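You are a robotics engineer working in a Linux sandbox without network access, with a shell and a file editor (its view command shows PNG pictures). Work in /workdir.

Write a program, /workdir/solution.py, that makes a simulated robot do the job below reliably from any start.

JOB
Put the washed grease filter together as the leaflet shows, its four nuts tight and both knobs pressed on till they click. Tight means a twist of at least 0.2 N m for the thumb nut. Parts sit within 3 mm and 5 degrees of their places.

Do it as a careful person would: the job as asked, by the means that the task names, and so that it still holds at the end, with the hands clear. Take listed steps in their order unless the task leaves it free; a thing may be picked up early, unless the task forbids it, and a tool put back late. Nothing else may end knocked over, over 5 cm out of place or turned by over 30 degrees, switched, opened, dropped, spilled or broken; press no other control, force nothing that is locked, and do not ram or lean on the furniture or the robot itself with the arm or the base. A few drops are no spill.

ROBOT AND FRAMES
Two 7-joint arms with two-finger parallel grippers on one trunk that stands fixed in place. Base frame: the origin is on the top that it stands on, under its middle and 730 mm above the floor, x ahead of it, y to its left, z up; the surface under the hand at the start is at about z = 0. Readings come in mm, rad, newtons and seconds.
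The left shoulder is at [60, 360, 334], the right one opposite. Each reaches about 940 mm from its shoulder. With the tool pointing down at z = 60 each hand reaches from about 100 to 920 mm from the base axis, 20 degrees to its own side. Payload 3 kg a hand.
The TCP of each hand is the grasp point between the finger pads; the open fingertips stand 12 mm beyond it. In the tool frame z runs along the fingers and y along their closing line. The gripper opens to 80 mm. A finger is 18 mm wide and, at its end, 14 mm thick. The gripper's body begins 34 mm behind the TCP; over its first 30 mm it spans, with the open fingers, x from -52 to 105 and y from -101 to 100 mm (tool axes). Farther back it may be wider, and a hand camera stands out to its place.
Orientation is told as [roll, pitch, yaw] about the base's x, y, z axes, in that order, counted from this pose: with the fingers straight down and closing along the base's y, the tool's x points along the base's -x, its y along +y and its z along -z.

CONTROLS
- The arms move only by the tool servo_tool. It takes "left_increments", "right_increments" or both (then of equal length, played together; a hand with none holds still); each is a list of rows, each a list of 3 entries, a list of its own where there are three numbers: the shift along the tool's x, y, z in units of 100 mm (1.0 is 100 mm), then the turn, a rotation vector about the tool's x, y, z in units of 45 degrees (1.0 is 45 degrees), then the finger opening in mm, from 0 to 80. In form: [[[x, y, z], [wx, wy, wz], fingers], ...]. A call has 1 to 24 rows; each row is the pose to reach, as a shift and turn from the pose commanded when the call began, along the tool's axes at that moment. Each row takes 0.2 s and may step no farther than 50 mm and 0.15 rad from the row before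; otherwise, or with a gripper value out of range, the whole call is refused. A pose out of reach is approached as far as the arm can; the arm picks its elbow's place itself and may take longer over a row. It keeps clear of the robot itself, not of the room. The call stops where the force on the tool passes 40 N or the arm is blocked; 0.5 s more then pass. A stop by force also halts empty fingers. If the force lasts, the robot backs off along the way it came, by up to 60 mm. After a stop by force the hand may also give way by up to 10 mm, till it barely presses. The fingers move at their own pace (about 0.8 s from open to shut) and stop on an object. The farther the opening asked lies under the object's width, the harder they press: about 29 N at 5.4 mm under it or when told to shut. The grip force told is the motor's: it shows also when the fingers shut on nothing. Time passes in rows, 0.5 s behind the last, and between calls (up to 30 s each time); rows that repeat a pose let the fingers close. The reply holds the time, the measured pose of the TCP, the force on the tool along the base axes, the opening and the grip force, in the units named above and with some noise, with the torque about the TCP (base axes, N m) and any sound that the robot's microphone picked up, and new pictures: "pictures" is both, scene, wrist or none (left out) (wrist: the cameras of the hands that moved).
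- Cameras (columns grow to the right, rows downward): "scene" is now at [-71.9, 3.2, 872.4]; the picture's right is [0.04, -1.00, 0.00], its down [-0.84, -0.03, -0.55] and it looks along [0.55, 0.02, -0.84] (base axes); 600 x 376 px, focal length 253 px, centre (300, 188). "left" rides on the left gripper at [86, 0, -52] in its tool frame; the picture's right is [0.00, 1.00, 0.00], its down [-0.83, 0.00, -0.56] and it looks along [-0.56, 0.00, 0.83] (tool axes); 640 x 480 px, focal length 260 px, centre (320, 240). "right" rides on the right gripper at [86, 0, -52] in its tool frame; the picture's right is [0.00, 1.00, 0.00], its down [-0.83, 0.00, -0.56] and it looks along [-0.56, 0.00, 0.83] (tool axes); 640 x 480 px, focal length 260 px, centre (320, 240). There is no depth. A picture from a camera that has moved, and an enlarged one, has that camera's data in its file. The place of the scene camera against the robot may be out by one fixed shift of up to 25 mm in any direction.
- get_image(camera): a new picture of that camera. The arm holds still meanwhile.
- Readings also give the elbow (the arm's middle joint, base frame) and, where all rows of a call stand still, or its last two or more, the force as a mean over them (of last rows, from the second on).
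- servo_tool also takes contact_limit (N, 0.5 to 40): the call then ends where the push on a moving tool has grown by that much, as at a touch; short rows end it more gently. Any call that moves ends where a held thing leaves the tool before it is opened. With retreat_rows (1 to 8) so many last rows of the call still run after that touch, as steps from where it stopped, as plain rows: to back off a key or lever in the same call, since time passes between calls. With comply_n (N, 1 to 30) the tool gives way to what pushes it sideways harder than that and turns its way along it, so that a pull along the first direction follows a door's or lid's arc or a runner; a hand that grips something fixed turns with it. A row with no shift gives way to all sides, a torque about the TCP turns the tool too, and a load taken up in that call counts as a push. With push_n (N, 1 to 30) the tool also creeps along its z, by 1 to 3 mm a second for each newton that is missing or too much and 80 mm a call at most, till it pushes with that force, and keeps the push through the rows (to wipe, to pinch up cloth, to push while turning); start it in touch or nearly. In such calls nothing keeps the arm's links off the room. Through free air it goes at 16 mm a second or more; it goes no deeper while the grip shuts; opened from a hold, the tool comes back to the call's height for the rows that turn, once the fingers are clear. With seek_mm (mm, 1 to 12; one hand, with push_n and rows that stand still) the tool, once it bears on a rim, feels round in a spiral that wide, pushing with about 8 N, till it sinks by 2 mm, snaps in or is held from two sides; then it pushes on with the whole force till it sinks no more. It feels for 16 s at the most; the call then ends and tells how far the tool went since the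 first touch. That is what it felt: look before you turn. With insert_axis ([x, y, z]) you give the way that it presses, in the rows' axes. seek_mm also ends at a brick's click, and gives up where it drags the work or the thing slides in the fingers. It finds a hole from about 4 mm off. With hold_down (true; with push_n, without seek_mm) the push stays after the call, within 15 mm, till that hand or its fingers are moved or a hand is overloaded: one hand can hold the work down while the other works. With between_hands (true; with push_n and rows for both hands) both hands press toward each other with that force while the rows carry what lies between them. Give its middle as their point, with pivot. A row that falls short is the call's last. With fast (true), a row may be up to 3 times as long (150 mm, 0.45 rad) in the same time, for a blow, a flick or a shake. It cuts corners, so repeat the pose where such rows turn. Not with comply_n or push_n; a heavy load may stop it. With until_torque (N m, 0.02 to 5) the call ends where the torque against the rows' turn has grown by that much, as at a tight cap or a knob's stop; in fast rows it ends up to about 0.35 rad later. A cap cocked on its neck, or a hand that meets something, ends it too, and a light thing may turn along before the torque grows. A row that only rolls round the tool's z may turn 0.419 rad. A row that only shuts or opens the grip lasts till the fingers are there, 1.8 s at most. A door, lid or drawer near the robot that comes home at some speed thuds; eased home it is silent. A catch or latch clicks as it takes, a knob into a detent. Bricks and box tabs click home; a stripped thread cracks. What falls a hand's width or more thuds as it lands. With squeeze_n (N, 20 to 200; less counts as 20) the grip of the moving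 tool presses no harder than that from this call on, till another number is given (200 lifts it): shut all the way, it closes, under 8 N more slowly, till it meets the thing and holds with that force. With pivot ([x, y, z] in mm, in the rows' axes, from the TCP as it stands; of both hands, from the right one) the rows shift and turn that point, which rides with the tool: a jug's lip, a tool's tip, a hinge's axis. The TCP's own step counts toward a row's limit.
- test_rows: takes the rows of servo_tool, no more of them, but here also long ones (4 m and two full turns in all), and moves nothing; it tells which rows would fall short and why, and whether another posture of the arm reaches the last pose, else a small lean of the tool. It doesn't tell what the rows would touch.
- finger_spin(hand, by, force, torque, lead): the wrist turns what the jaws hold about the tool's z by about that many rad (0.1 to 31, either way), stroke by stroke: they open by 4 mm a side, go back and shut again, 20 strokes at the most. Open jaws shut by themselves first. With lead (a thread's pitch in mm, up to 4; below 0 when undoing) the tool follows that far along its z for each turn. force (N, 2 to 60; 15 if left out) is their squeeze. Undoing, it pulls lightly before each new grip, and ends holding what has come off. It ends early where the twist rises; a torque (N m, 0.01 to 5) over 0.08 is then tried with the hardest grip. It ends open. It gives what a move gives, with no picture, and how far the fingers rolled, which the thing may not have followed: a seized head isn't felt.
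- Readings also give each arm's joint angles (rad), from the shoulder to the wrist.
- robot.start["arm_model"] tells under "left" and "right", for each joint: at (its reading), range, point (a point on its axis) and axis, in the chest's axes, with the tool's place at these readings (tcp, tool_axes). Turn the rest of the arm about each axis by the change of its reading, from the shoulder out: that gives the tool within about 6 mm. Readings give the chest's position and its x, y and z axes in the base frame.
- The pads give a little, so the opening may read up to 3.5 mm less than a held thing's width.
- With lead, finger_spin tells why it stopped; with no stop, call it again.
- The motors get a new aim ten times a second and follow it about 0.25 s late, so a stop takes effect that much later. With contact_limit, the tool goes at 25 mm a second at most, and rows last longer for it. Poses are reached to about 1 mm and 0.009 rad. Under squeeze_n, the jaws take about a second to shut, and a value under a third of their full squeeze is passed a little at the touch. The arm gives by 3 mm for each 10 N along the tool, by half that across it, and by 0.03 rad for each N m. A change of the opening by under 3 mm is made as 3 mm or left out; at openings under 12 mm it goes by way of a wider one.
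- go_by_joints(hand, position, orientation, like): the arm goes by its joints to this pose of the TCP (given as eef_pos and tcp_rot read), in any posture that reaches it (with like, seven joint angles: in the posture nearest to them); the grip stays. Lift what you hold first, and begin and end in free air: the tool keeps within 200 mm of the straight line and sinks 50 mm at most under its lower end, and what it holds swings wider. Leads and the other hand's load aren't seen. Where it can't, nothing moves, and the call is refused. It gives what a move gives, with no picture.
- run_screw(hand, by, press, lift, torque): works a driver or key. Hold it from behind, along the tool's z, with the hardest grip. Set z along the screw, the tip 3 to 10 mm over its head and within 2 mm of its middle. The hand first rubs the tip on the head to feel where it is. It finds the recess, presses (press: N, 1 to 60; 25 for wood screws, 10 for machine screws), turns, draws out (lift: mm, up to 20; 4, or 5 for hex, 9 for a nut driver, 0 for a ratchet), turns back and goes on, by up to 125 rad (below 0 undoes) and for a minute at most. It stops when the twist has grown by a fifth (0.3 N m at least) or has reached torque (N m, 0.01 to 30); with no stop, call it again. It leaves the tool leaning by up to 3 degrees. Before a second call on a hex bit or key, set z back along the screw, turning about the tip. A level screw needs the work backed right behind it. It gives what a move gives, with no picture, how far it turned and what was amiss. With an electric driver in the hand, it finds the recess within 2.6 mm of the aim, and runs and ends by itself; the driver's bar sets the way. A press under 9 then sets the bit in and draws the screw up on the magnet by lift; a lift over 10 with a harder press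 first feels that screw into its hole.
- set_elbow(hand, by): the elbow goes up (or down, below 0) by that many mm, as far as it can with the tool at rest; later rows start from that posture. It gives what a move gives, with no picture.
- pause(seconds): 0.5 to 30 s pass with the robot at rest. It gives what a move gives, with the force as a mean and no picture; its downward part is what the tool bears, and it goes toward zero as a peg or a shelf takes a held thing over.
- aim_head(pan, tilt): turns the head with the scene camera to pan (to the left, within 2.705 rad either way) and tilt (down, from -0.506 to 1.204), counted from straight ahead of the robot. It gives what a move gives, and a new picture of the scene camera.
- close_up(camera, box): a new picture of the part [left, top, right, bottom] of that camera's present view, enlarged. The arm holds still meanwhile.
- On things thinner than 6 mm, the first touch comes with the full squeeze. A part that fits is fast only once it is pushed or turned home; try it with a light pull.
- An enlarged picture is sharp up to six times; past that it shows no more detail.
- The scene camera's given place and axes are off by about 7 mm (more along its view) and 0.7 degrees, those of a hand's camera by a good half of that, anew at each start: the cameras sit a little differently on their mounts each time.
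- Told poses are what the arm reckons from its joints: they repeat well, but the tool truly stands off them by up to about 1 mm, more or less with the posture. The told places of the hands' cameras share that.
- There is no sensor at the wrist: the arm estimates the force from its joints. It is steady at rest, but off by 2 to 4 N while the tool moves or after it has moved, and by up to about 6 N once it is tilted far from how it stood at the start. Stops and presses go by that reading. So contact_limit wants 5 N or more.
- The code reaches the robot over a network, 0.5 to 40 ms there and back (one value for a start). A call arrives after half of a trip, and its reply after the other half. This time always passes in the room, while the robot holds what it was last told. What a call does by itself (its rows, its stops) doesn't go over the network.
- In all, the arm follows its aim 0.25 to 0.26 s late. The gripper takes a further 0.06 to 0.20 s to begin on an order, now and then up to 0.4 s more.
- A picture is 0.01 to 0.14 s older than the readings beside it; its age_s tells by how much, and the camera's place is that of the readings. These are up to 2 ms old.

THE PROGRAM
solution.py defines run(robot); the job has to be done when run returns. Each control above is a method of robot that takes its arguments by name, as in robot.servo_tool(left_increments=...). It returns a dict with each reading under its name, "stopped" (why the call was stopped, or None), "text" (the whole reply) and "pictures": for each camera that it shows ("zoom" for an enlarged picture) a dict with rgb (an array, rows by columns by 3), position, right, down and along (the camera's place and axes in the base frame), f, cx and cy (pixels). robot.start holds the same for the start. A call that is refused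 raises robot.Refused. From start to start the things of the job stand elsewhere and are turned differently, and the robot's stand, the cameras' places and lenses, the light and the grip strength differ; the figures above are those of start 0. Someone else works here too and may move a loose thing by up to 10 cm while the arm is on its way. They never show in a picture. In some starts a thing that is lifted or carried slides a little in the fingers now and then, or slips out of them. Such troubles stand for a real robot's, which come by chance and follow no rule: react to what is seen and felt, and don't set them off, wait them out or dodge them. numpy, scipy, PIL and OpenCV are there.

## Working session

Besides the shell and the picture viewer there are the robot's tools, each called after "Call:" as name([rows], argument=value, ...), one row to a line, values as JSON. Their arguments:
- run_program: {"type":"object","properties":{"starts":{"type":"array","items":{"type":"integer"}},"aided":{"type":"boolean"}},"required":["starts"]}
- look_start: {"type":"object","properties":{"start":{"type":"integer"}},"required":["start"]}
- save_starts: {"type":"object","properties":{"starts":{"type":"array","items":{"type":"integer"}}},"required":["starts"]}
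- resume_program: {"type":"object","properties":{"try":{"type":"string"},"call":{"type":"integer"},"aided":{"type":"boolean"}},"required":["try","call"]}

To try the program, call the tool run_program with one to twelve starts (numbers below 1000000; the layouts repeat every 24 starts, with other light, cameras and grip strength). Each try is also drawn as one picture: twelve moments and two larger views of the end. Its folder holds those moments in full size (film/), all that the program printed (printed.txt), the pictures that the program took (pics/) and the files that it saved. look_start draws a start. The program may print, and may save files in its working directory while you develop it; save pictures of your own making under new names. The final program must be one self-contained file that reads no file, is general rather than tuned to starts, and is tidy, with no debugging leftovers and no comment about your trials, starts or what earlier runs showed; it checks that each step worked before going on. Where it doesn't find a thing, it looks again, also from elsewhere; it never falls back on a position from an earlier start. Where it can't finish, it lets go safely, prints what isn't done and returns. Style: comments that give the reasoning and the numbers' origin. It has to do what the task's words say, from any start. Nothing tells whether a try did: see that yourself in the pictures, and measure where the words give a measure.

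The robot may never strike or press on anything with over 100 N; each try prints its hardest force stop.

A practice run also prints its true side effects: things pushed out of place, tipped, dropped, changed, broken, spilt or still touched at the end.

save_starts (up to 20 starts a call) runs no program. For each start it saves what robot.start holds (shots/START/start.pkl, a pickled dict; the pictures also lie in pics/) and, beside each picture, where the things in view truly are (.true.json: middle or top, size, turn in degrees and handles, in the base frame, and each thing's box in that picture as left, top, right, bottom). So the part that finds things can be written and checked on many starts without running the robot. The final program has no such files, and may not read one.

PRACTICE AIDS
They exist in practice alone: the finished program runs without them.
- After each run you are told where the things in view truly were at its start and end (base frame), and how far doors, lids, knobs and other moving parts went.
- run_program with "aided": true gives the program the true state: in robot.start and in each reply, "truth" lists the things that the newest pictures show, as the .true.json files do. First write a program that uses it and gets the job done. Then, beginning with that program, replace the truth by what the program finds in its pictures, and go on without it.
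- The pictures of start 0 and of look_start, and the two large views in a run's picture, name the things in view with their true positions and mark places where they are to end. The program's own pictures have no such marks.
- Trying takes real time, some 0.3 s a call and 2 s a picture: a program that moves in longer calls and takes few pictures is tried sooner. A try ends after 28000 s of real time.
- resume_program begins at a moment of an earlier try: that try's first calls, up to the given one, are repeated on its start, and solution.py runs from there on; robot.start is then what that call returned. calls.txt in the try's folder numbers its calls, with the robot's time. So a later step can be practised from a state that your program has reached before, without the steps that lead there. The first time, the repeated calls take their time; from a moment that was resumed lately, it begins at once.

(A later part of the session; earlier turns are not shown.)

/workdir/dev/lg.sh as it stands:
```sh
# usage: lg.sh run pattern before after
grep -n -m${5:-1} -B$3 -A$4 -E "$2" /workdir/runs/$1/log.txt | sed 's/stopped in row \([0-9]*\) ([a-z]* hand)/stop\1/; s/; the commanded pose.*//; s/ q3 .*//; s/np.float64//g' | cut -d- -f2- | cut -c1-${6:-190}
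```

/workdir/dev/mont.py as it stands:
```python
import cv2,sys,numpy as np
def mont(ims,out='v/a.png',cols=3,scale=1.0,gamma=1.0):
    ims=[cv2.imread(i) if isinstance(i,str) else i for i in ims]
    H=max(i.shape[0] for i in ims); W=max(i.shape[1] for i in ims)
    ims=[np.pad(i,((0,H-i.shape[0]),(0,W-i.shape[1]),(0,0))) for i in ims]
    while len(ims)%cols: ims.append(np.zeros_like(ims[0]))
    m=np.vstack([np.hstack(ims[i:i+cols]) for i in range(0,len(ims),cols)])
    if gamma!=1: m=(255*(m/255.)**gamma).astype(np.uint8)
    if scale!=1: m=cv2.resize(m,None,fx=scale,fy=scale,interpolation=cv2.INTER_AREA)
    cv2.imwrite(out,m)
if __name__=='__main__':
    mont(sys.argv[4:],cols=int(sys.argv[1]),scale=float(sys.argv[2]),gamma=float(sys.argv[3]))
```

Call:
run_program(starts=[24,25,26,28,29,32])

```text
start 24: the program ran to its end; ended at 1748 s after 693 calls; force stops 0; side effects: none; picture: runs/030_start24/film.png
truly, at the start (base frame, mm): filter frame middle [452.0, 25.0, 37.0], turned 90.0 degrees; short baffle middle [663.0, -290.0, 16.0], turned -2.0 degrees; short baffle middle [580.0, -232.0, 16.0], turned -180.0 degrees; short baffle middle [514.0, -233.0, 16.0], turned -180.0 degrees; short baffle middle [448.0, -233.0, 16.0], turned -180.0 degrees; short baffle middle [382.0, -234.0, 16.0], turned -180.0 degrees; long baffle middle [601.0, 480.0, 12.0], turned -89.0 degrees; long baffle middle [540.0, 298.0, 16.0], turned -180.0 degrees; long baffle middle [470.0, 297.0, 16.0], turned -180.0 degrees; long baffle middle [372.0, 302.0, 16.0], turned 161.0 degrees; clamp bar middle [663.0, 112.0, 18.0], turned -88.0 degrees; clamp bar middle [591.0, 26.0, 18.0], turned 90.0 degrees; lifting knob middle [411.0, -345.0, 20.0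], turned -18.0 degrees; lifting knob middle [548.0, -355.0, 20.0], turned 1.0 degrees; thumb nut middle [607.0, 375.0, 16.0], turned -173.0 degrees; thumb nut middle [679.0, 347.0, 16.0], turned -130.0 degrees
truly, at the end (base frame, mm): filter frame middle [452.0, 25.0, 37.0], turned 90.0 degrees; short baffle middle [453.0, 81.0, 24.0], turned 90.0 degrees; short baffle middle [453.0, -31.0, 24.0], turned -89.0 degrees; short baffle middle [468.0, 42.0, 36.0], turned 83.0 degrees; short baffle middle [478.0, -223.0, 16.0], turned 120.0 degrees; short baffle middle [467.0, 13.0, 39.0], turned 103.0 degrees; long baffle middle [601.0, 480.0, 12.0], turned -90.0 degrees; long baffle middle [540.0, 298.0, 16.0], turned -180.0 degrees; long baffle middle [470.0, 297.0, 16.0], turned -180.0 degrees; long baffle middle [372.0, 302.0, 16.0], turned 161.0 degrees; clamp bar middle [663.0, 112.0, 18.0], turned -88.0 degrees; clamp bar middle [591.0, 26.0, 18.0], turned 90.0 degrees; lifting knob middle [411.0, -345.0, 20.0], turned -18.0 degrees; lifting knob middle [548.0, -355.0, 20.0], turned 1.0 degrees; thumb nut middle [607.0, 375.0, 16.0], turned -173.0 degrees; thumb nut middle [679.0, 347.0, 16.0], turned -130.0 degrees
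Trying again: stopped in row 2 (right hand): the held thing left the tool; the commanded pose is now the measured one.
Trying again: TEST DROP.
Trying again: a short baffle doesn't lie as it was thought to.
Trying again: stopped in row 3 (left hand): the held thing left the tool; the commanded pose is now the measured one.
Trying again: stopped in row 7 (right hand): the force on the tool changed by as much as was asked; the commanded pose now lies on the row's line, as far along as the tool got.
Trying again: stopped in row 8 (right hand): the force on the tool changed by as much as was asked; the commanded pose now lies on the row's line, as far along as the tool got.
Trying again: stopped in row 8 (right hand): the force on the tool changed by as much as was asked; the commanded pose now lies on the row's line, as far along as the tool got.
Trying again: stopped in row 7 (right hand): the force on the tool changed by as much as was asked; the commanded pose now lies on the row's line, as far along as the tool got.
Trying again: stopped in row 8 (right hand): the force on the tool changed by as much as was asked; the commanded pose now lies on the row's line, as far along as the tool got.
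Trying again: stopped in row 8 (right hand): the force on the tool changed by as much as was asked; the commanded pose now lies on the row's line, as far along as the tool got.
Trying again: stopped in row 8 (right hand): the force on the tool changed by as much as was asked; the commanded pose now lies on the row's line, as far along as the tool got.
Trying again: stopped in row 8 (right hand): the force on the tool changed by as much as was asked; the commanded pose now lies on the row's line, as far along as the tool got.
Trying again: stopped in row 7 (right hand): the force on the tool changed by as much as was asked; the commanded pose now lies on the row's line, as far along as the tool got.
Giving up: a short baffle doesn't get to its place.
Not done: short baffle, long baffle, long baffle, long baffle, long baffle, clamp bar, clamp bar, thumb nut, thumb nut, thumb nut, thumb nut, knob, knob.

start 25: the program ran to its end; ended at 1112 s after 605 calls; force stops 0; side effects: none; picture: runs/030_start25/film.png
truly, at the start (base frame, mm): filter frame middle [437.0, 18.0, 37.0], turned 90.0 degrees; short baffle middle [622.0, -429.0, 16.0], turned 3.0 degrees; short baffle middle [590.0, -211.0, 16.0], turned 135.0 degrees; short baffle middle [498.0, -240.0, 16.0], turned -180.0 degrees; short baffle middle [432.0, -240.0, 16.0], turned -180.0 degrees; short baffle middle [351.0, -277.0, 16.0], turned 174.0 degrees; long baffle middle [595.0, 291.0, 16.0], turned -180.0 degrees; long baffle middle [525.0, 290.0, 16.0], turned -180.0 degrees; long baffle middle [455.0, 290.0, 16.0], turned -180.0 degrees; long baffle middle [385.0, 289.0, 16.0], turned -180.0 degrees; clamp bar middle [632.0, 19.0, 18.0], turned 90.0 degrees; clamp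 bar middle [576.0, 18.0, 18.0], turned 90.0 degrees; lifting knob middle [461.0, -349.0, 20.0], turned -44.0 degrees; lifting knob middle [427.0, -419.0, 20.0], turned -34.0 degrees; thumb nut middle [395.0, 466.0, 16.0], turned 117.0 degrees; thumb nut middle [659.0, 286.0, 16.0], turned -155.0 degrees
truly, at the end (base frame, mm): filter frame middle [437.0, 18.0, 37.0], turned 90.0 degrees; short baffle middle [622.0, -429.0, 16.0], turned 3.0 degrees; short baffle middle [416.0, 105.0, 32.0], turned -91.0 degrees; short baffle middle [506.0, -241.0, 16.0], turned 120.0 degrees; short baffle middle [438.0, -94.0, 24.0], turned -90.0 degrees; short baffle middle [351.0, -277.0, 16.0], turned 174.0 degrees; long baffle middle [595.0, 291.0, 16.0], turned -180.0 degrees; long baffle middle [525.0, 290.0, 16.0], turned -180.0 degrees; long baffle middle [455.0, 290.0, 16.0], turned -180.0 degrees; long baffle middle [385.0, 289.0, 16.0], turned -180.0 degrees; clamp bar middle [632.0, 19.0, 18.0], turned 90.0 degrees; clamp bar middle [576.0, 18.0, 18.0], turned 90.0 degrees; lifting knob middle [461.0, -349.0, 20.0], turned -44.0 degrees; lifting knob middle [427.0, -419.0, 20.0], turned -34.0 degrees; thumb nut middle [395.0, 466.0, 16.0], turned 117.0 degrees; thumb nut middle [659.0, 286.0, 16.0], turned -155.0 degrees
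Trying again: TEST DROP.
Trying again: stopped in row 8 (right hand): the held thing left the tool; the commanded pose is now the measured one.
Trying again: the short baffle doesn't go in.
Trying again: the short baffle has slid too far in the fingers.
Trying again: the short baffle doesn't go in.
Trying again: the short baffle has slid too far in the fingers.
Trying again: the short baffle doesn't go in.
Trying again: the short baffle has slid too far in the fingers.
Trying again: the short baffle doesn't go in.
Trying again: stopped in row 8 (right hand): the force on the tool changed by as much as was asked; the commanded pose now lies on the row's line, as far along as the tool got.
Trying again: the short baffle has slid too far in the fingers.
Trying again: the short baffle doesn't go in.
Giving up: a short baffle doesn't get to its place.
Not done: short baffle, short baffle, short baffle, short baffle, long baffle, long baffle, long baffle, long baffle, clamp bar, clamp bar, thumb nut, thumb nut, thumb nut, thumb nut, knob, knob.

start 26: the program ran to its end; ended at 1416 s after 852 calls; force stops 0; side effects: none; picture: runs/030_start26/film.png
truly, at the start (base frame, mm): filter frame middle [440.0, 10.0, 37.0], turned 90.0 degrees; short baffle middle [632.0, -248.0, 16.0], turned 180.0 degrees; short baffle middle [580.0, -407.0, 16.0], turned -120.0 degrees; short baffle middle [500.0, -248.0, 16.0], turned -180.0 degrees; short baffle middle [434.0, -248.0, 16.0], turned 180.0 degrees; short baffle middle [368.0, -248.0, 16.0], turned 180.0 degrees; long baffle middle [600.0, 282.0, 16.0], turned 180.0 degrees; long baffle middle [530.0, 282.0, 16.0], turned 180.0 degrees; long baffle middle [460.0, 282.0, 16.0], turned 180.0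 degrees; long baffle middle [349.0, 373.0, 16.0], turned 139.0 degrees; clamp bar middle [635.0, 10.0, 18.0], turned 90.0 degrees; clamp bar middle [579.0, 10.0, 18.0], turned 90.0 degrees; lifting knob middle [350.0, -354.0, 20.0], turned -174.0 degrees; lifting knob middle [413.0, -348.0, 20.0], turned -152.0 degrees; thumb nut middle [579.0, 402.0, 16.0], turned 144.0 degrees; thumb nut middle [458.0, 459.0, 16.0], turned 101.0 degrees
truly, at the end (base frame, mm): filter frame middle [439.0, 11.0, 37.0], turned 90.0 degrees; short baffle middle [438.0, 66.0, 24.0], turned 90.0 degrees; short baffle middle [438.0, 11.0, 24.0], turned -90.0 degrees; short baffle middle [438.0, 123.0, 24.0], turned 90.0 degrees; short baffle middle [439.0, -101.0, 24.0], turned 90.0 degrees; short baffle middle [438.0, -45.0, 24.0], turned -90.0 degrees; long baffle middle [439.0, -17.0, 32.0], turned 90.0 degrees; long baffle middle [439.0, 95.0, 32.0], turned -90.0 degrees; long baffle middle [438.0, -73.0, 32.0], turned -90.0 degrees; long baffle middle [438.0, 39.0, 32.0], turned 90.0 degrees; clamp bar middle [512.0, 10.0, 49.0], turned 90.0 degrees; clamp bar middle [365.0, 12.0, 49.0], turned 90.0 degrees; lifting knob middle [365.0, 12.0, 61.0], turned -54.0 degrees; lifting knob middle [512.0, 10.0, 61.0], turned -62.0 degrees; thumb nut middle [365.0, -130.0, 57.0], turned -36.0 degrees; thumb nut middle [512.0, 152.0, 57.0], turned -42.0 degrees
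Trying again: TEST DROP.
Trying again: TEST DROP.
Trying again: the long baffle has slid too far in the fingers.
Trying again: the long baffle doesn't sit in its place.
Trying again: TEST DROP.
Trying again: a thumb nut doesn't lie as it was thought to.
The filter is together.

start 28: the program ran to its end; ended at 1138 s after 667 calls; force stops 0; side effects: none; picture: runs/030_start28/film.png
truly, at the start (base frame, mm): filter frame middle [490.0, -140.0, 37.0], turned 90.0 degrees; short baffle middle [692.0, -538.0, 16.0], turned 176.0 degrees; short baffle middle [616.0, -398.0, 16.0], turned 180.0 degrees; short baffle middle [550.0, -398.0, 16.0], turned 180.0 degrees; short baffle middle [484.0, -398.0, 16.0], turned 180.0 degrees; short baffle middle [391.0, -504.0, 16.0], turned 42.0 degrees; long baffle middle [650.0, 132.0, 16.0], turned 180.0 degrees; long baffle middle [580.0, 195.0, 16.0], turned 12.0 degrees; long baffle middle [510.0, 132.0, 16.0], turned 180.0 degrees; long baffle middle [440.0, 132.0, 16.0], turned 180.0 degrees; clamp bar middle [685.0, -140.0, 18.0], turned 90.0 degrees; clamp bar middle [629.0, -140.0, 18.0], turned 90.0 degrees; lifting knob middle [518.0, -549.0, 20.0], turned 155.0 degrees; lifting knob middle [709.0, -396.0, 20.0], turned 57.0 degrees; thumb nut middle [654.0, 253.0, 16.0], turned 178.0 degrees; thumb nut middle [709.0, 146.0, 16.0], turned -118.0 degrees
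truly, at the end (base frame, mm): filter frame middle [490.0, -140.0, 37.0], turned 90.0 degrees; short baffle middle [692.0, -538.0, 16.0], turned 176.0 degrees; short baffle middle [480.0, -368.0, 16.0], turned -90.0 degrees; short baffle middle [512.0, -71.0, 32.0], turned -73.0 degrees; short baffle middle [491.0, -252.0, 24.0], turned 90.0 degrees; short baffle middle [391.0, -504.0, 16.0], turned 42.0 degrees; long baffle middle [650.0, 132.0, 16.0], turned 180.0 degrees; long baffle middle [580.0, 195.0, 16.0], turned 12.0 degrees; long baffle middle [510.0, 132.0, 16.0], turned 180.0 degrees; long baffle middle [440.0, 132.0, 16.0], turned 180.0 degrees; clamp bar middle [685.0, -140.0, 18.0], turned 90.0 degrees; clamp bar middle [629.0, -140.0, 18.0], turned 90.0 degrees; lifting knob middle [518.0, -549.0, 20.0], turned 155.0 degrees; lifting knob middle [709.0, -396.0, 20.0], turned 57.0 degrees; thumb nut middle [654.0, 253.0, 16.0], turned 178.0 degrees; thumb nut middle [709.0, 146.0, 16.0], turned -118.0 degrees
Trying again: TEST DROP.
Trying again: the short baffle doesn't go in.
Trying again: the short baffle doesn't go in.
Trying again: the short baffle doesn't go in.
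Trying again: the short baffle doesn't go in.
Trying again: the frame isn't where it was.
Trying again: the short baffle doesn't go in.
Trying again: the short baffle doesn't go in.
Trying again: the frame isn't where it was.
Trying again: the short baffle doesn't go in.
Trying again: the frame isn't where it was.
Trying again: the short baffle doesn't go in.
Giving up: a short baffle doesn't get to its place.
Not done: short baffle, short baffle, short baffle, short baffle, long baffle, long baffle, long baffle, long baffle, clamp bar, clamp bar, thumb nut, thumb nut, thumb nut, thumb nut, knob, knob.

start 29: the program ran to its end; ended at 2754 s after 918 calls; force stops 0; side effects: none; picture: runs/030_start29/film.png
truly, at the start (base frame, mm): filter frame middle [445.0, 30.0, 37.0], turned 90.0 degrees; short baffle middle [637.0, -229.0, 16.0], turned 180.0 degrees; short baffle middle [571.0, -229.0, 16.0], turned 180.0 degrees; short baffle middle [505.0, -229.0, 16.0], turned 180.0 degrees; short baffle middle [439.0, -228.0, 16.0], turned 180.0 degrees; short baffle middle [358.0, -382.0, 16.0], turned -45.0 degrees; long baffle middle [606.0, 301.0, 16.0], turned 180.0 degrees; long baffle middle [536.0, 301.0, 16.0], turned 180.0 degrees; long baffle middle [466.0, 301.0, 16.0], turned 180.0 degrees; long baffle middle [396.0, 302.0, 16.0], turned 180.0 degrees; clamp bar middle [640.0, 29.0, 18.0], turned 90.0 degrees; clamp bar middle [584.0, 29.0, 18.0], turned 90.0 degrees; lifting knob middle [486.0, -399.0, 20.0], turned -170.0 degrees; lifting knob middle [648.0, -373.0, 20.0], turned -100.0 degrees; thumb nut middle [495.0, 434.0, 16.0], turned -177.0 degrees; thumb nut middle [666.0, 380.0, 16.0], turned 15.0 degrees
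truly, at the end (base frame, mm): filter frame middle [445.0, 30.0, 37.0], turned 90.0 degrees; short baffle middle [445.0, 86.0, 24.0], turned 90.0 degrees; short baffle middle [446.0, -26.0, 24.0], turned -90.0 degrees; short baffle middle [445.0, 142.0, 24.0], turned 90.0 degrees; short baffle middle [446.0, -82.0, 24.0], turned 90.0 degrees; short baffle middle [446.0, 44.0, 30.0], turned 90.0 degrees; long baffle middle [445.0, 2.0, 32.0], turned -90.0 degrees; long baffle middle [505.0, 212.0, 44.0], turned -155.0 degrees; long baffle middle [446.0, -75.0, 36.0], turned -90.0 degrees; long baffle middle [445.0, 114.0, 32.0], turned -90.0 degrees; clamp bar middle [640.0, 29.0, 18.0], turned 90.0 degrees; clamp bar middle [584.0, 29.0, 18.0], turned 90.0 degrees; lifting knob middle [486.0, -399.0, 20.0], turned -170.0 degrees; lifting knob middle [648.0, -373.0, 20.0], turned -100.0 degrees; thumb nut middle [495.0, 434.0, 16.0], turned -177.0 degrees; thumb nut middle [666.0, 380.0, 16.0], turned 15.0 degrees
Trying again: stopped in row 2 (left hand): the held thing left the tool; the commanded pose is now the measured one.
Trying again: TEST DROP.
Trying again: TEST DROP.
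Trying again: stopped in row 6 (left hand): the held thing left the tool; the commanded pose is now the measured one.
Trying again: a long baffle doesn't lie as it was thought to.
Trying again: the fingers didn't close on the long baffle.
Trying again: the fingers met something on their way to a long baffle.
Trying again: a long baffle doesn't lie as it was thought to.
Trying again: no way to take a long baffle.
Trying again: no way to take a long baffle.
Trying again: the fingers met something on their way to a long baffle.
Trying again: no way to take a long baffle.
Trying again: no way to take a long baffle.
Trying again: no way to take a long baffle.
Trying again: no way to take a long baffle.
Trying again: no way to take a long baffle.
Trying again: no way to take a long baffle.
Trying again: no way to take a long baffle.
Trying again: no way to take a long baffle.
Trying again: no way to take a long baffle.
Trying again: no way to take a long baffle.
Trying again: the fingers didn't close on the long baffle.
Trying again: no way to take a long baffle.
Giving up: a long baffle doesn't get to its place.
Not done: long baffle, clamp bar, clamp bar, thumb nut, thumb nut, thumb nut, thumb nut, knob, knob.

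start 32: the program ran to its end; ended at 1710 s after 1004 calls; force stops 1, the hardest at 40 N; side effects: none; picture: runs/030_start32/film.png
truly, at the start (base frame, mm): filter frame middle [435.0, -87.0, 37.0], turned 90.0 degrees; short baffle middle [628.0, -345.0, 16.0], turned -180.0 degrees; short baffle middle [577.0, -516.0, 16.0], turned -171.0 degrees; short baffle middle [531.0, -359.0, 16.0], turned -177.0 degrees; short baffle middle [430.0, -345.0, 16.0], turned -180.0 degrees; short baffle middle [364.0, -346.0, 16.0], turned -180.0 degrees; long baffle middle [594.0, 185.0, 16.0], turned -180.0 degrees; long baffle middle [524.0, 185.0, 16.0], turned -180.0 degrees; long baffle middle [454.0, 185.0, 16.0], turned -180.0 degrees; long baffle middle [384.0, 184.0, 16.0], turned -180.0 degrees; clamp bar middle [630.0, -87.0, 18.0], turned 90.0 degrees; clamp bar middle [574.0, -87.0, 18.0], turned 90.0 degrees; lifting knob middle [388.0, -488.0, 20.0], turned -37.0 degrees; lifting knob middle [266.0, -386.0, 12.0], turned 167.0 degrees; thumb nut middle [677.0, 199.0, 12.0], turned -5.0 degrees; thumb nut middle [514.0, 388.0, 13.0], turned -175.0 degrees
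truly, at the end (base frame, mm): filter frame middle [434.0, -87.0, 37.0], turned 90.0 degrees; short baffle middle [434.0, -31.0, 24.0], turned 90.0 degrees; short baffle middle [433.0, -87.0, 24.0], turned -90.0 degrees; short baffle middle [433.0, -143.0, 24.0], turned -90.0 degrees; short baffle middle [433.0, -199.0, 24.0], turned -90.0 degrees; short baffle middle [433.0, 25.0, 24.0], turned 90.0 degrees; long baffle middle [434.0, -59.0, 32.0], turned -90.0 degrees; long baffle middle [433.0, -115.0, 32.0], turned -90.0 degrees; long baffle middle [434.0, -170.0, 32.0], turned 90.0 degrees; long baffle middle [435.0, -2.0, 32.0], turned -90.0 degrees; clamp bar middle [359.0, -87.0, 49.0], turned 89.0 degrees; clamp bar middle [506.0, -88.0, 49.0], turned 90.0 degrees; lifting knob middle [506.0, -88.0, 61.0], turned 55.0 degrees; lifting knob middle [359.0, -87.0, 61.0], turned -27.0 degrees; thumb nut middle [507.0, -228.0, 57.0], turned -62.0 degrees; thumb nut middle [508.0, 54.0, 57.0], turned 31.0 degrees
Trying again: TEST DROP.
Trying again: stopped in row 6 (right hand): the held thing left the tool; the commanded pose is now the measured one.
Trying again: TEST DROP.
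Trying again: stopped in row 2 (left hand): the held thing left the tool; the commanded pose is now the measured one.
Trying again: the long baffle doesn't sit in its place.
Trying again: TEST DROP.
The filter is together.
```

```bash
cd /workdir; sh dev/lg.sh 030_start24 "TEST DROP" 3 32 1 200; echo; sh dev/lg.sh 030_start25 "TEST DROP" 3 16 1 200;  echo; sh dev/lg.sh 030_start28 "TEST DROP" 3 16 1 200
```

```text
 598 inspect short baffle 0.78 (514.4 -231.3 8.0|0.3 -1.0 90.3) was (514.2 -232.1 7.4|0.8 0.1 90.5)
k47  604 shut 35.4 42.1 (-0.6 -0.4 -0.0|0.1 -0.1 -0.3)
 612 elbow right 10.2 [0.2 0.5 0.6] [0.4 0.4 0.4] 3.26 (0.3 0.1 0.2|0.2 0.0 0.1) None
63: 615 >> Trying again: TEST DROP.
 718 fallen [(0.52, 146, '(454.1 -89.9 27.5|-18.5 -0.1 0.1)'), (0.49, 118, '(453.9 -90.4 26.1|3.2 27.3 177.3)'), (0.47, 116, '(437.4 136.9 29.2|0.8 24.2 -178.2)')]
k48 k49 k50  780 parts k0.6(410 -347) k0.4(547 -357) c0.4(661 105) t0.2(696 226)
 799 parts l0.9(471 298) t0.8(464 442) l0.7(540 298) l0.7(601 480) l0.7(373 303) t0.7(607 376) t0.7(601 284) c0.7(663 113) c0.6(592 26) t0.6(679 347) k0.6(410 -347) k0.4(547 -357)
 858 parts l0.9(471 298) c0.8(593 26) t0.8(464 442) l0.7(540 298) l0.7(601 480) k0.7(549 -355) l0.7(373 303) t0.7(607 376) t0.7(601 284) c0.7(663 113) t0.6(679 347) k0.6(410 -347)
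 921 parts l0.9(471 297) c0.8(593 26) l0.8(371 302) t0.8(465 441) t0.8(607 375) t0.8(602 283) l0.7(541 298) l0.7(601 480) k0.7(549 -355) c0.7(663 113) t0.6(680 346) k0.6(410 -347)
 969 parts l0.9(471 297) t0.8(606 375) c0.8(593 26) l0.8(371 302) t0.8(601 283) t0.8(465 441) l0.7(541 298) k0.7(412 -346) l0.7(601 480) k0.7(549 -355) c0.7(663 113) t0.6(680 346)
1013 parts l0.9(471 297) k0.9(410 -345) t0.8(606 375) c0.8(593 26) l0.8(371 302) t0.8(601 283) t0.8(465 441) l0.7(541 298) l0.7(601 480) k0.7(549 -355) c0.7(663 113) t0.6(680 346) s0.4(565 -15)
1055 inspect short baffle 0.48 (564.7 -15.4 7.9|-2.0 -2.0 90.3) was (565.2 -15.9 8.0|0.8 0.8 90.3)
k51 1055 >> Trying again: a short baffle doesn't lie as it was thought to.
1204 fallen [(0.59, 133, '(452.7 -29.2 20.5|3.4 0.7 0.3)'), (0.57, 129, '(468.7 135.5 31.4|18.2 -0.2 0.3)'), (0.56, 126, '(468.7 -86.6 17.2|-0.9 4.0 -179.9)')]
k52 k53 k54 1278 parts c0.8(592 24) c0.7(663 110) k0.6(411 -346) k0.5(548 -357) t0.2(697 224)
1303 parts l0.9(471 297) c0.8(592 24) t0.8(464 442) c0.7(663 110) l0.7(540 298) l0.7(373 303) t0.7(602 283) t0.7(607 376) l0.7(601 479) k0.6(411 -346) t0.6(679 347) k0.5(548 -357)
1362 parts l0.9(471 297) c0.8(592 25) t0.8(464 442) c0.7(663 110) l0.7(540 298) l0.7(373 303) t0.7(602 283) t0.7(607 376) k0.7(549 -356) l0.7(601 479) k0.6(411 -346) t0.6(679 347)
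1405 parts l0.9(471 297) c0.8(592 25) t0.8(602 283) t0.8(464 442) l0.7(541 298) c0.7(663 110) l0.7(373 302) t0.7(607 375) k0.7(549 -356) l0.7(601 479) t0.6(679 347) k0.6(411 -346)
1450 parts l0.9(471 297) t0.8(606 376) c0.8(592 25) t0.8(601 284) t0.8(463 442) l0.7(541 298) c0.7(663 110) l0.7(373 302) k0.7(411 -344) k0.7(549 -356) l0.7(601 479) t0.6(679 348)
1508 parts l0.9(471 297) k0.9(410 -345) t0.8(606 376) c0.8(592 25) t0.8(601 284) t0.8(463 442) l0.7(541 298) c0.7(663 110) l0.7(373 302) k0.7(549 -356) l0.7(601 479) t0.6(679 348)
1576 parts l0.9(471 297) l0.9(540 297) k0.9(410 -345) t0.8(465 440) t0.8(606 376) t0.8(602 282) c0.8(592 25) c0.7(663 110) l0.7(373 302) t0.7(680 346) k0.7(549 -356) l0.7(601 479)
1640 parts l0.9(471 297) l0.9(540 297) k0.9(410 -345) t0.8(465 440) t0.8(606 376) t0.8(602 282) c0.8(592 25) c0.7(663 110) k0.7(549 -355) l0.7(373 302) t0.7(680 346) l0.7(601 479)
1694 parts l0.9(471 297) l0.9(540 297) l0.9(600 480) k0.9(410 -345) t0.8(601 284) t0.8(465 440) t0.8(606 376) c0.8(592 25) c0.7(663 110) k0.7(549 -355) l0.7(373 302) t0.7(680 346)
1732 parts l0.9(471 297) l0.9(540 297) l0.9(600 480) k0.9(410 -345) t0.8(601 284) t0.8(465 440) t0.8(606 376) k0.8(549 -356) c0.8(592 25) c0.7(663 110) l0.7(373 302) t0.7(680 346)
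1774 parts l0.9(471 297) l0.9(540 297) l0.9(600 480) k0.9(410 -345) t0.8(601 284) t0.8(465 440) t0.8(606 376) k0.8(549 -356) c0.8(592 25) c0.7(663 110) l0.7(373 302) t0.7(680 346)
1907 fallen [(0.52, 120, '(451.5 137.4 23.2|-1.5 -1.3 0.4)'), (0.45, 114, '(428.7 -19.3 59.0|5.7 -0.1 0.5)'), (0.47, 108, '(454.2 -89.0 25.7|6.0 32.4 174.8)')]
k55 k56 k57 1954 inspect short baffle 0.75 (450.7 138.0 24.1|-2.2 -1.3 0.4) was (451.5 137.4 23.2|-1.5 -1.3 0.4)
k58 1977 pick left True (0.0 -17.0 17.0|0.0 0.0 0.0) 11.0
1979 inspect short baffle 0.72 (451.3 137.3 23.2|-4.3 -1.3 0.5) was (450.7 138.0 24.1|-2.2 -1.3 0.4)
k59 1985 shut 1.5 41.9 (0.1 0.2 -0.7|-0.1 -0.2 0.2)
1991 load 0.69 (-0.1 -0.2 8.9|1.9 0.9 -0.0) in hand (0.2 16.2 26.4|1 gap 1.5
k60 1991 frame 0.61 418 (0.3 0.0 2.6|-0.2 -0.2 0.2)
k61 1997 load 0.51 (18.1 0.5 -3.2|0.5 -0.0 -0.0) in hand (18.3 16.5 23.4| gap 1.5
k62 1997 frame 0.6 319 (0.1 -0.0 0.2|0.1 0.1 -0.0)
k63 2013 load 0.46 (-0.8 0.2 -0.4|1.2 2.1 -0.4) in hand (18.5 16.1 22.7| gap 1.8
k64 2013 frame 0.68 233 (-0.2 -0.0 -0.1|0.1 -0.0 0.0)

k11  233 pick right True (0.0 -17.0 17.0|0.0 0.0 0.0) 16.0
 235 inspect short baffle 0.74 (590.7 -210.7 8.3|-1.5 -0.7 44.9) was (590.6 -210.9 8.3|-1.3 -0.6 44.9)
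k12  241 shut 2.0 42.4 (-0.4 0.2 0.1|-0.3 -0.1 0.0)
20: 250 >> Trying again: TEST DROP.
 403 fallen [(0.38, 62, '(502.1 80.0 41.9|-4.7 -5.1 90.3)'), (0.43, 54, '(366.8 -7.8 12.3|4.3 -12.5 90.5)'), (0.38, 49, '(504.2 78.9 23.5|-5.0 -5.6 90.4)')]
k13 k14 k15  435 untwisted [0.1, 0.0, -0.1, 2.0, 0.0, 1.1, -0.0] (619.8 -359.9 344.0|0.2 -0.0 -0.2)
 517 parts c0.8(576 19) c0.8(632 19) s0.6(351 -275) s0.6(497 -238) s0.6(622 -428) k0.5(426 -418) k0.3(527 200)
 546 parts l0.9(454 290) l0.9(384 290) l0.8(594 292) c0.8(576 19) t0.8(327 420) c0.8(632 19) t0.7(658 287) l0.7(524 291) t0.7(393 467) t0.7(646 433) s0.6(351 -275) s0.6(497 -238) s0.6(622 -428) k0.5(4
 572 inspect short baffle 0.81 (498.6 -238.5 7.7|-0.4 -1.1 90.1) was (498.0 -238.7 7.4|-5.1 -5.1 90.1)
k16  577 pick right True (0.0 -17.0 17.0|0.0 0.0 0.0) 16.0
 579 inspect short baffle 0.79 (498.6 -238.5 8.3|-0.6 -1.1 90.2) was (498.6 -238.5 7.7|-0.4 -1.1 90.1)
k17  587 shut 2.0 43.4 (-0.3 -0.2 -1.3|-0.2 0.3 -0.2)
 599 >> Trying again: stop8: the held thing left the tool
 683 fallen [(0.66, 270, '(482.8 -90.7 39.6|-0.4 0.4 59.7)'), (0.66, 269, '(482.8 -90.7 39.6|-0.4 0.4 59.7)'), (0.66, 269, '(482.8 -90.7 39.6|-0.4 0.4 59.7)')]
k18 k19 k20  717 inspect short baffle 0.74 (482.7 -90.2 40.0|-0.0 0.3 59.8) was (482.8 -90.7 39.6|-0.4 0.4 59.7)
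k21  720 pick right True (0.0 17.0 17.0|0.0 0.0 0.0) 16.0
 722 inspect short baffle 0.76 (482.9 -90.0 40.1|-0.0 0.1 59.8) was (482.7 -90.2 40.0|-0.0 0.3 59.8)
k22  730 shut 2.0 43.1 (0.0 -0.2 -0.0|0.1 0.1 -0.2)
 741 load 0.72 (0.5 -0.2 -0.1|-0.2 -0.2 -0.0) in hand (0.5 -17.1 16.9| gap 2.0
k23  741 frame 0.76 334 (-0.9 0.8 0.4|-0.2 0.1 -0.1)

k11  217 pick right True (0.0 -17.0 17.0|0.0 0.0 0.0) 16.0
 219 inspect short baffle 0.8 (550.2 -397.2 7.8|0.2 -0.8 89.8) was (550.4 -397.9 7.3|0.3 -0.6 89.8)
k12  225 shut 2.2 31.6 (0.7 -0.4 0.7|-0.1 0.0 -0.1)
20: 238 >> Trying again: TEST DROP.
 379 fallen [(0.41, 82, '(510.2 -70.1 28.9|-6.3 -1.4 20.1)'), (0.55, 68, '(516.1 121.9 -1.4|-4.1 -5.7 89.9)'), (0.38, 62, '(512.7 -68.9 25.8|-2.4 -13.1 20.7)')]
k13 k14 k15  480 parts k0.7(518 -551) c0.7(630 -140) c0.7(687 -140) t0.7(710 144) s0.6(391 -506) l0.6(652 131) k0.6(711 -397) s0.6(616 -399) l0.6(511 129) s0.6(693 -540) l0.6(442 129) t0.2(737 221)
 512 parts l0.9(439 131) l0.8(650 132) l0.8(580 195) t0.8(653 253) c0.8(629 -139) c0.8(685 -139) l0.8(509 132) k0.7(518 -551) t0.7(708 147) s0.6(391 -506) k0.6(711 -397) s0.6(616 -399) t0.6(266 305) s
 535 inspect short baffle 0.77 (616.3 -397.5 7.7|0.0 -0.7 89.9) was (617.2 -399.2 8.5|-1.4 -1.4 89.9)
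k16  539 pick right True (0.0 -17.0 17.0|0.0 0.0 0.0) 16.0
 542 inspect short baffle 0.84 (616.3 -397.7 8.3|0.1 -0.4 90.0) was (616.3 -397.5 7.7|0.0 -0.7 89.9)
k17  550 shut 1.9 31.7 (-0.3 -1.1 0.4|0.2 -0.2 0.1)
 559 elbow right 11.57 [ 1.3  0.4 -0.6] [ 1.1  0.4 -0.4] 4.69 (0.7 0.5 0.2|-0.3 -0.1 -0.2) None
 561 load 0.75 (-0.8 -0.1 0.4|0.4 0.4 0.3) in hand (-0.7 16.8 17.6| gap 1.9
k18  561 frame 0.69 338 (0.5 0.5 1.8|-0.1 -0.0 -0.5)
k19  567 load 0.69 (0.3 -0.3 -0.7|0.2 -0.0 -0.2) in hand (-0.4 16.5 16.9| gap 1.9
k20  567 frame 0.74 291 (-0.1 -0.3 0.6|-0.1 -0.1 0.2)
k21  574 load 0.7 (0.8 0.1 0.7|0.3 -6.4 -0.3) in hand (-1.3 16.5 17.5| gap 1.9
k22  574 frame 0.7 265 (0.1 0.1 -0.2|0.1 -0.0 0.0)
k23  574 seated stop12: the force on the tool c [-0.5, -0.1, 2.8] (1.6 0.6 13.8|-0.3 -12.0 0.1)
 579 load 0.72 (-0.3 -0.0 -0.2|0.1 0.1 -0.0) in hand (-1.6 16.5 17.3| gap 1.9
```

```bash
cd /workdir; python3 dev/mont.py 3 0.62 1 runs/030_start24/k0{48,49,50}.jpg runs/030_start25/k0{13,14,15}.jpg runs/030_start28/k0{13,14,15}.jpg
```

```text
(no output)
```

View /workdir/v/a.png

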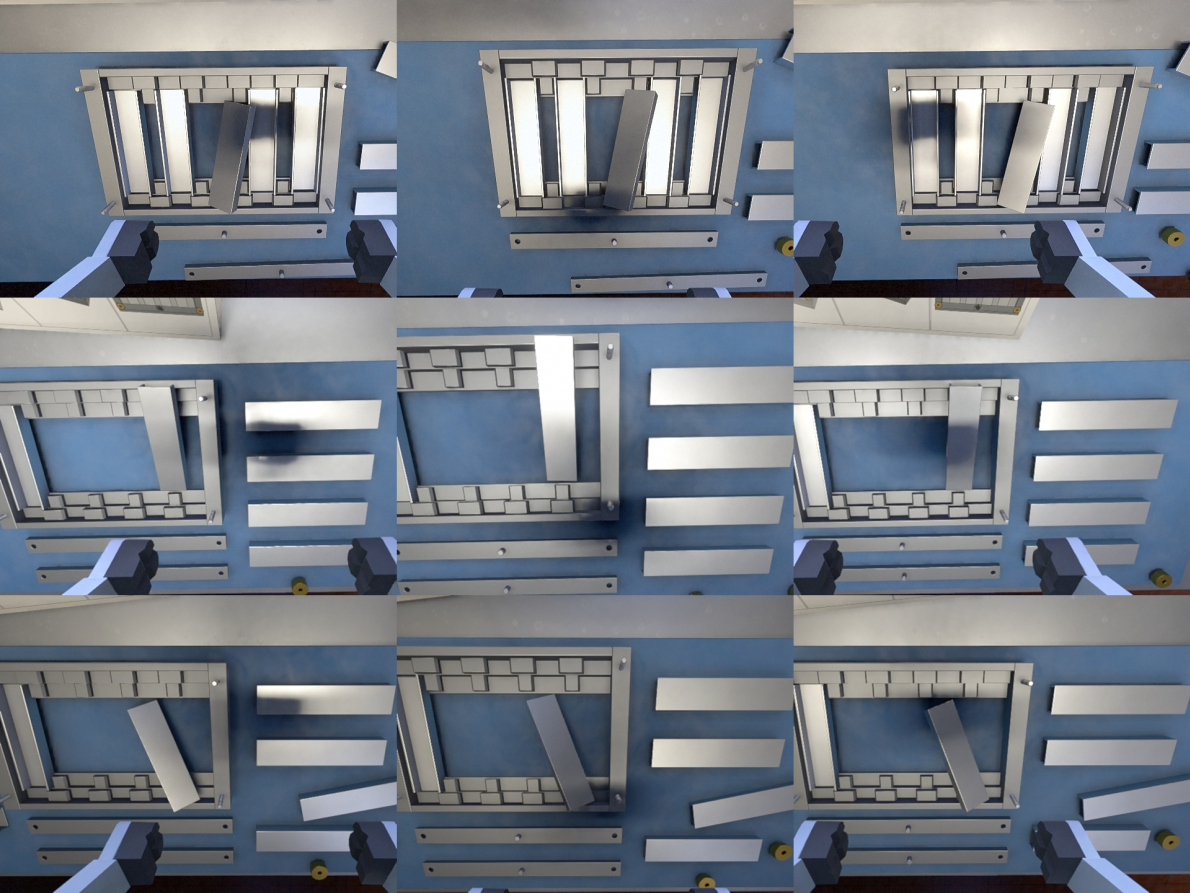

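```bash
cd /workdir; grep -a -E "Trying|fallen|confirm|pick |drops" runs/030_start29/log.txt | sed 's/stopped in row \([0-9]*\) ([a-z]* hand)/stop\1/; s/; the commanded pose.*//; s/^k[0-9 k]* \([0-9]* [>a-z]\)/\1/' | cut -c1-150 | sed -n '9,44p'; ls runs/030_start29/*.pkl
```

```text
 589 confirm short baffle 0.72 (-0.7 -0.4 0.3|0.0 -0.3 -0.1) frame 0.65
611 pick right True (0.0 -17.0 17.0|0.0 0.0 0.0) 16.0
 652 confirm short baffle 0.58 (0.4 0.6 -1.3|0.7 -0.7 -0.3) frame 0.64
678 pick right True (0.0 -17.0 17.0|0.0 0.0 0.0) 16.0
 717 confirm short baffle 0.66 (0.2 0.6 -0.7|0.3 -0.8 0.2) frame 0.66
733 pick right True (0.0 -17.0 17.0|0.0 0.0 0.0) 16.0
 772 confirm short baffle 0.63 (0.6 -0.4 0.0|0.2 -0.0 -0.1) frame 0.66
799 pick right True (0.0 0.0 15.0|0.0 0.0 0.0) 50.0
 849 confirm short baffle 0.64 (-0.1 -0.7 -0.8|-0.2 -0.8 0.2) frame 0.58
871 pick left True (0.0 0.0 15.0|0.0 0.0 180.0) 50.0
 919 confirm long baffle 0.68 (0.2 -0.0 0.3|-0.3 0.8 0.2) frame 0.72
932 pick left True (0.0 0.0 15.0|0.0 0.0 180.0) 50.0
 956 >> Trying again: TEST DROP.
1029 fallen [(0.69, 173, '(454.5 85.0 31.1|-7.7 -0.3 168.0)'), (0.68, 172, '(454.5 85.0 31.1|-7.7 -0.3 168.0)'), (0.68, 171, '(454.5 85.0 31.1|-7.7 -0
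1117 pick left True (-16.0 0.0 15.0|0.0 0.0 180.0) 50.0
1155 confirm long baffle 0.71 (0.4 0.4 0.6|-0.3 -0.4 0.0) frame 0.76
1176 pick left True (0.0 0.0 15.0|0.0 0.0 180.0) 50.0
1194 >> Trying again: stop6: the held thing left the tool
1288 fallen [(0.56, 105, '(444.2 -18.2 24.8|1.9 0.9 -179.3)'), (0.51, 99, '(444.2 -2.6 26.6|-9.0 -0.1 -0.0)'), (0.47, 85, '(445.7 -2.7 26.0|-3.6 0.7 -
1342 >> Trying again: a long baffle doesn't lie as it was thought to.
1419 fallen [(0.72, 144, '(462.2 28.5 15.9|1.2 0.4 -0.4)'), (0.69, 139, '(461.7 28.5 16.1|1.2 -0.0 -0.5)'), (0.68, 129, '(444.5 28.6 16.1|1.1 0.9 -0.4
1515 pick right False (0.0 0.0 15.0|0.0 0.0 0.0) 42.0
1533 >> Trying again: the fingers didn't close on the long baffle.
1650 fallen [(0.69, 126, '(434.1 33.0 7.9|-25.1 0.8 0.0)'), (0.58, 122, '(445.0 45.5 21.8|1.1 -28.8 177.5)'), (0.55, 122, '(437.9 76.2 43.4|0.8 -18.7 
1721 pick right False (0.0 0.0 15.0|0.0 0.0 0.0) 42.0
1727 >> Trying again: the fingers met something on their way to a long baffle.
1886 >> Trying again: a long baffle doesn't lie as it was thought to.
1949 fallen [(0.62, 145, '(435.0 76.2 25.1|-2.0 -0.3 -0.3)'), (0.68, 141, '(444.6 -61.9 26.3|0.6 -19.9 177.8)'), (0.68, 131, '(432.0 5.6 11.1|-0.4 21.
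1993 >> Trying again: no way to take a long baffle.
2086 >> Trying again: no way to take a long baffle.
2186 pick left True (0.0 0.0 19.0|0.0 0.0 180.0) 42.0
2192 >> Trying again: the fingers met something on their way to a long baffle.
2262 pick left True (0.0 0.0 15.0|0.0 0.0 180.0) 50.0
2325 confirm long baffle 0.74 (0.1 0.2 0.9|0.5 0.5 0.1) frame 0.63
2565 >> Trying again: no way to take a long baffle.
2859 >> Trying again: no way to take a long baffle.
runs/030_start29/search002.pkl
runs/030_start29/search007.pkl
runs/030_start29/search072.pkl
runs/030_start29/search087.pkl
runs/030_start29/search091.pkl
runs/030_start29/search096.pkl
runs/030_start29/search102.pkl
runs/030_start29/search133.pkl
runs/030_start29/search138.pkl
```

```bash
cd /workdir; python3 dev/mont.py 3 0.62 1 runs/030_start29/k0{73,74,75,88,89,90}.jpg runs/030_start29/k1{03,04,05}.jpg
```

```text
(no output)
```

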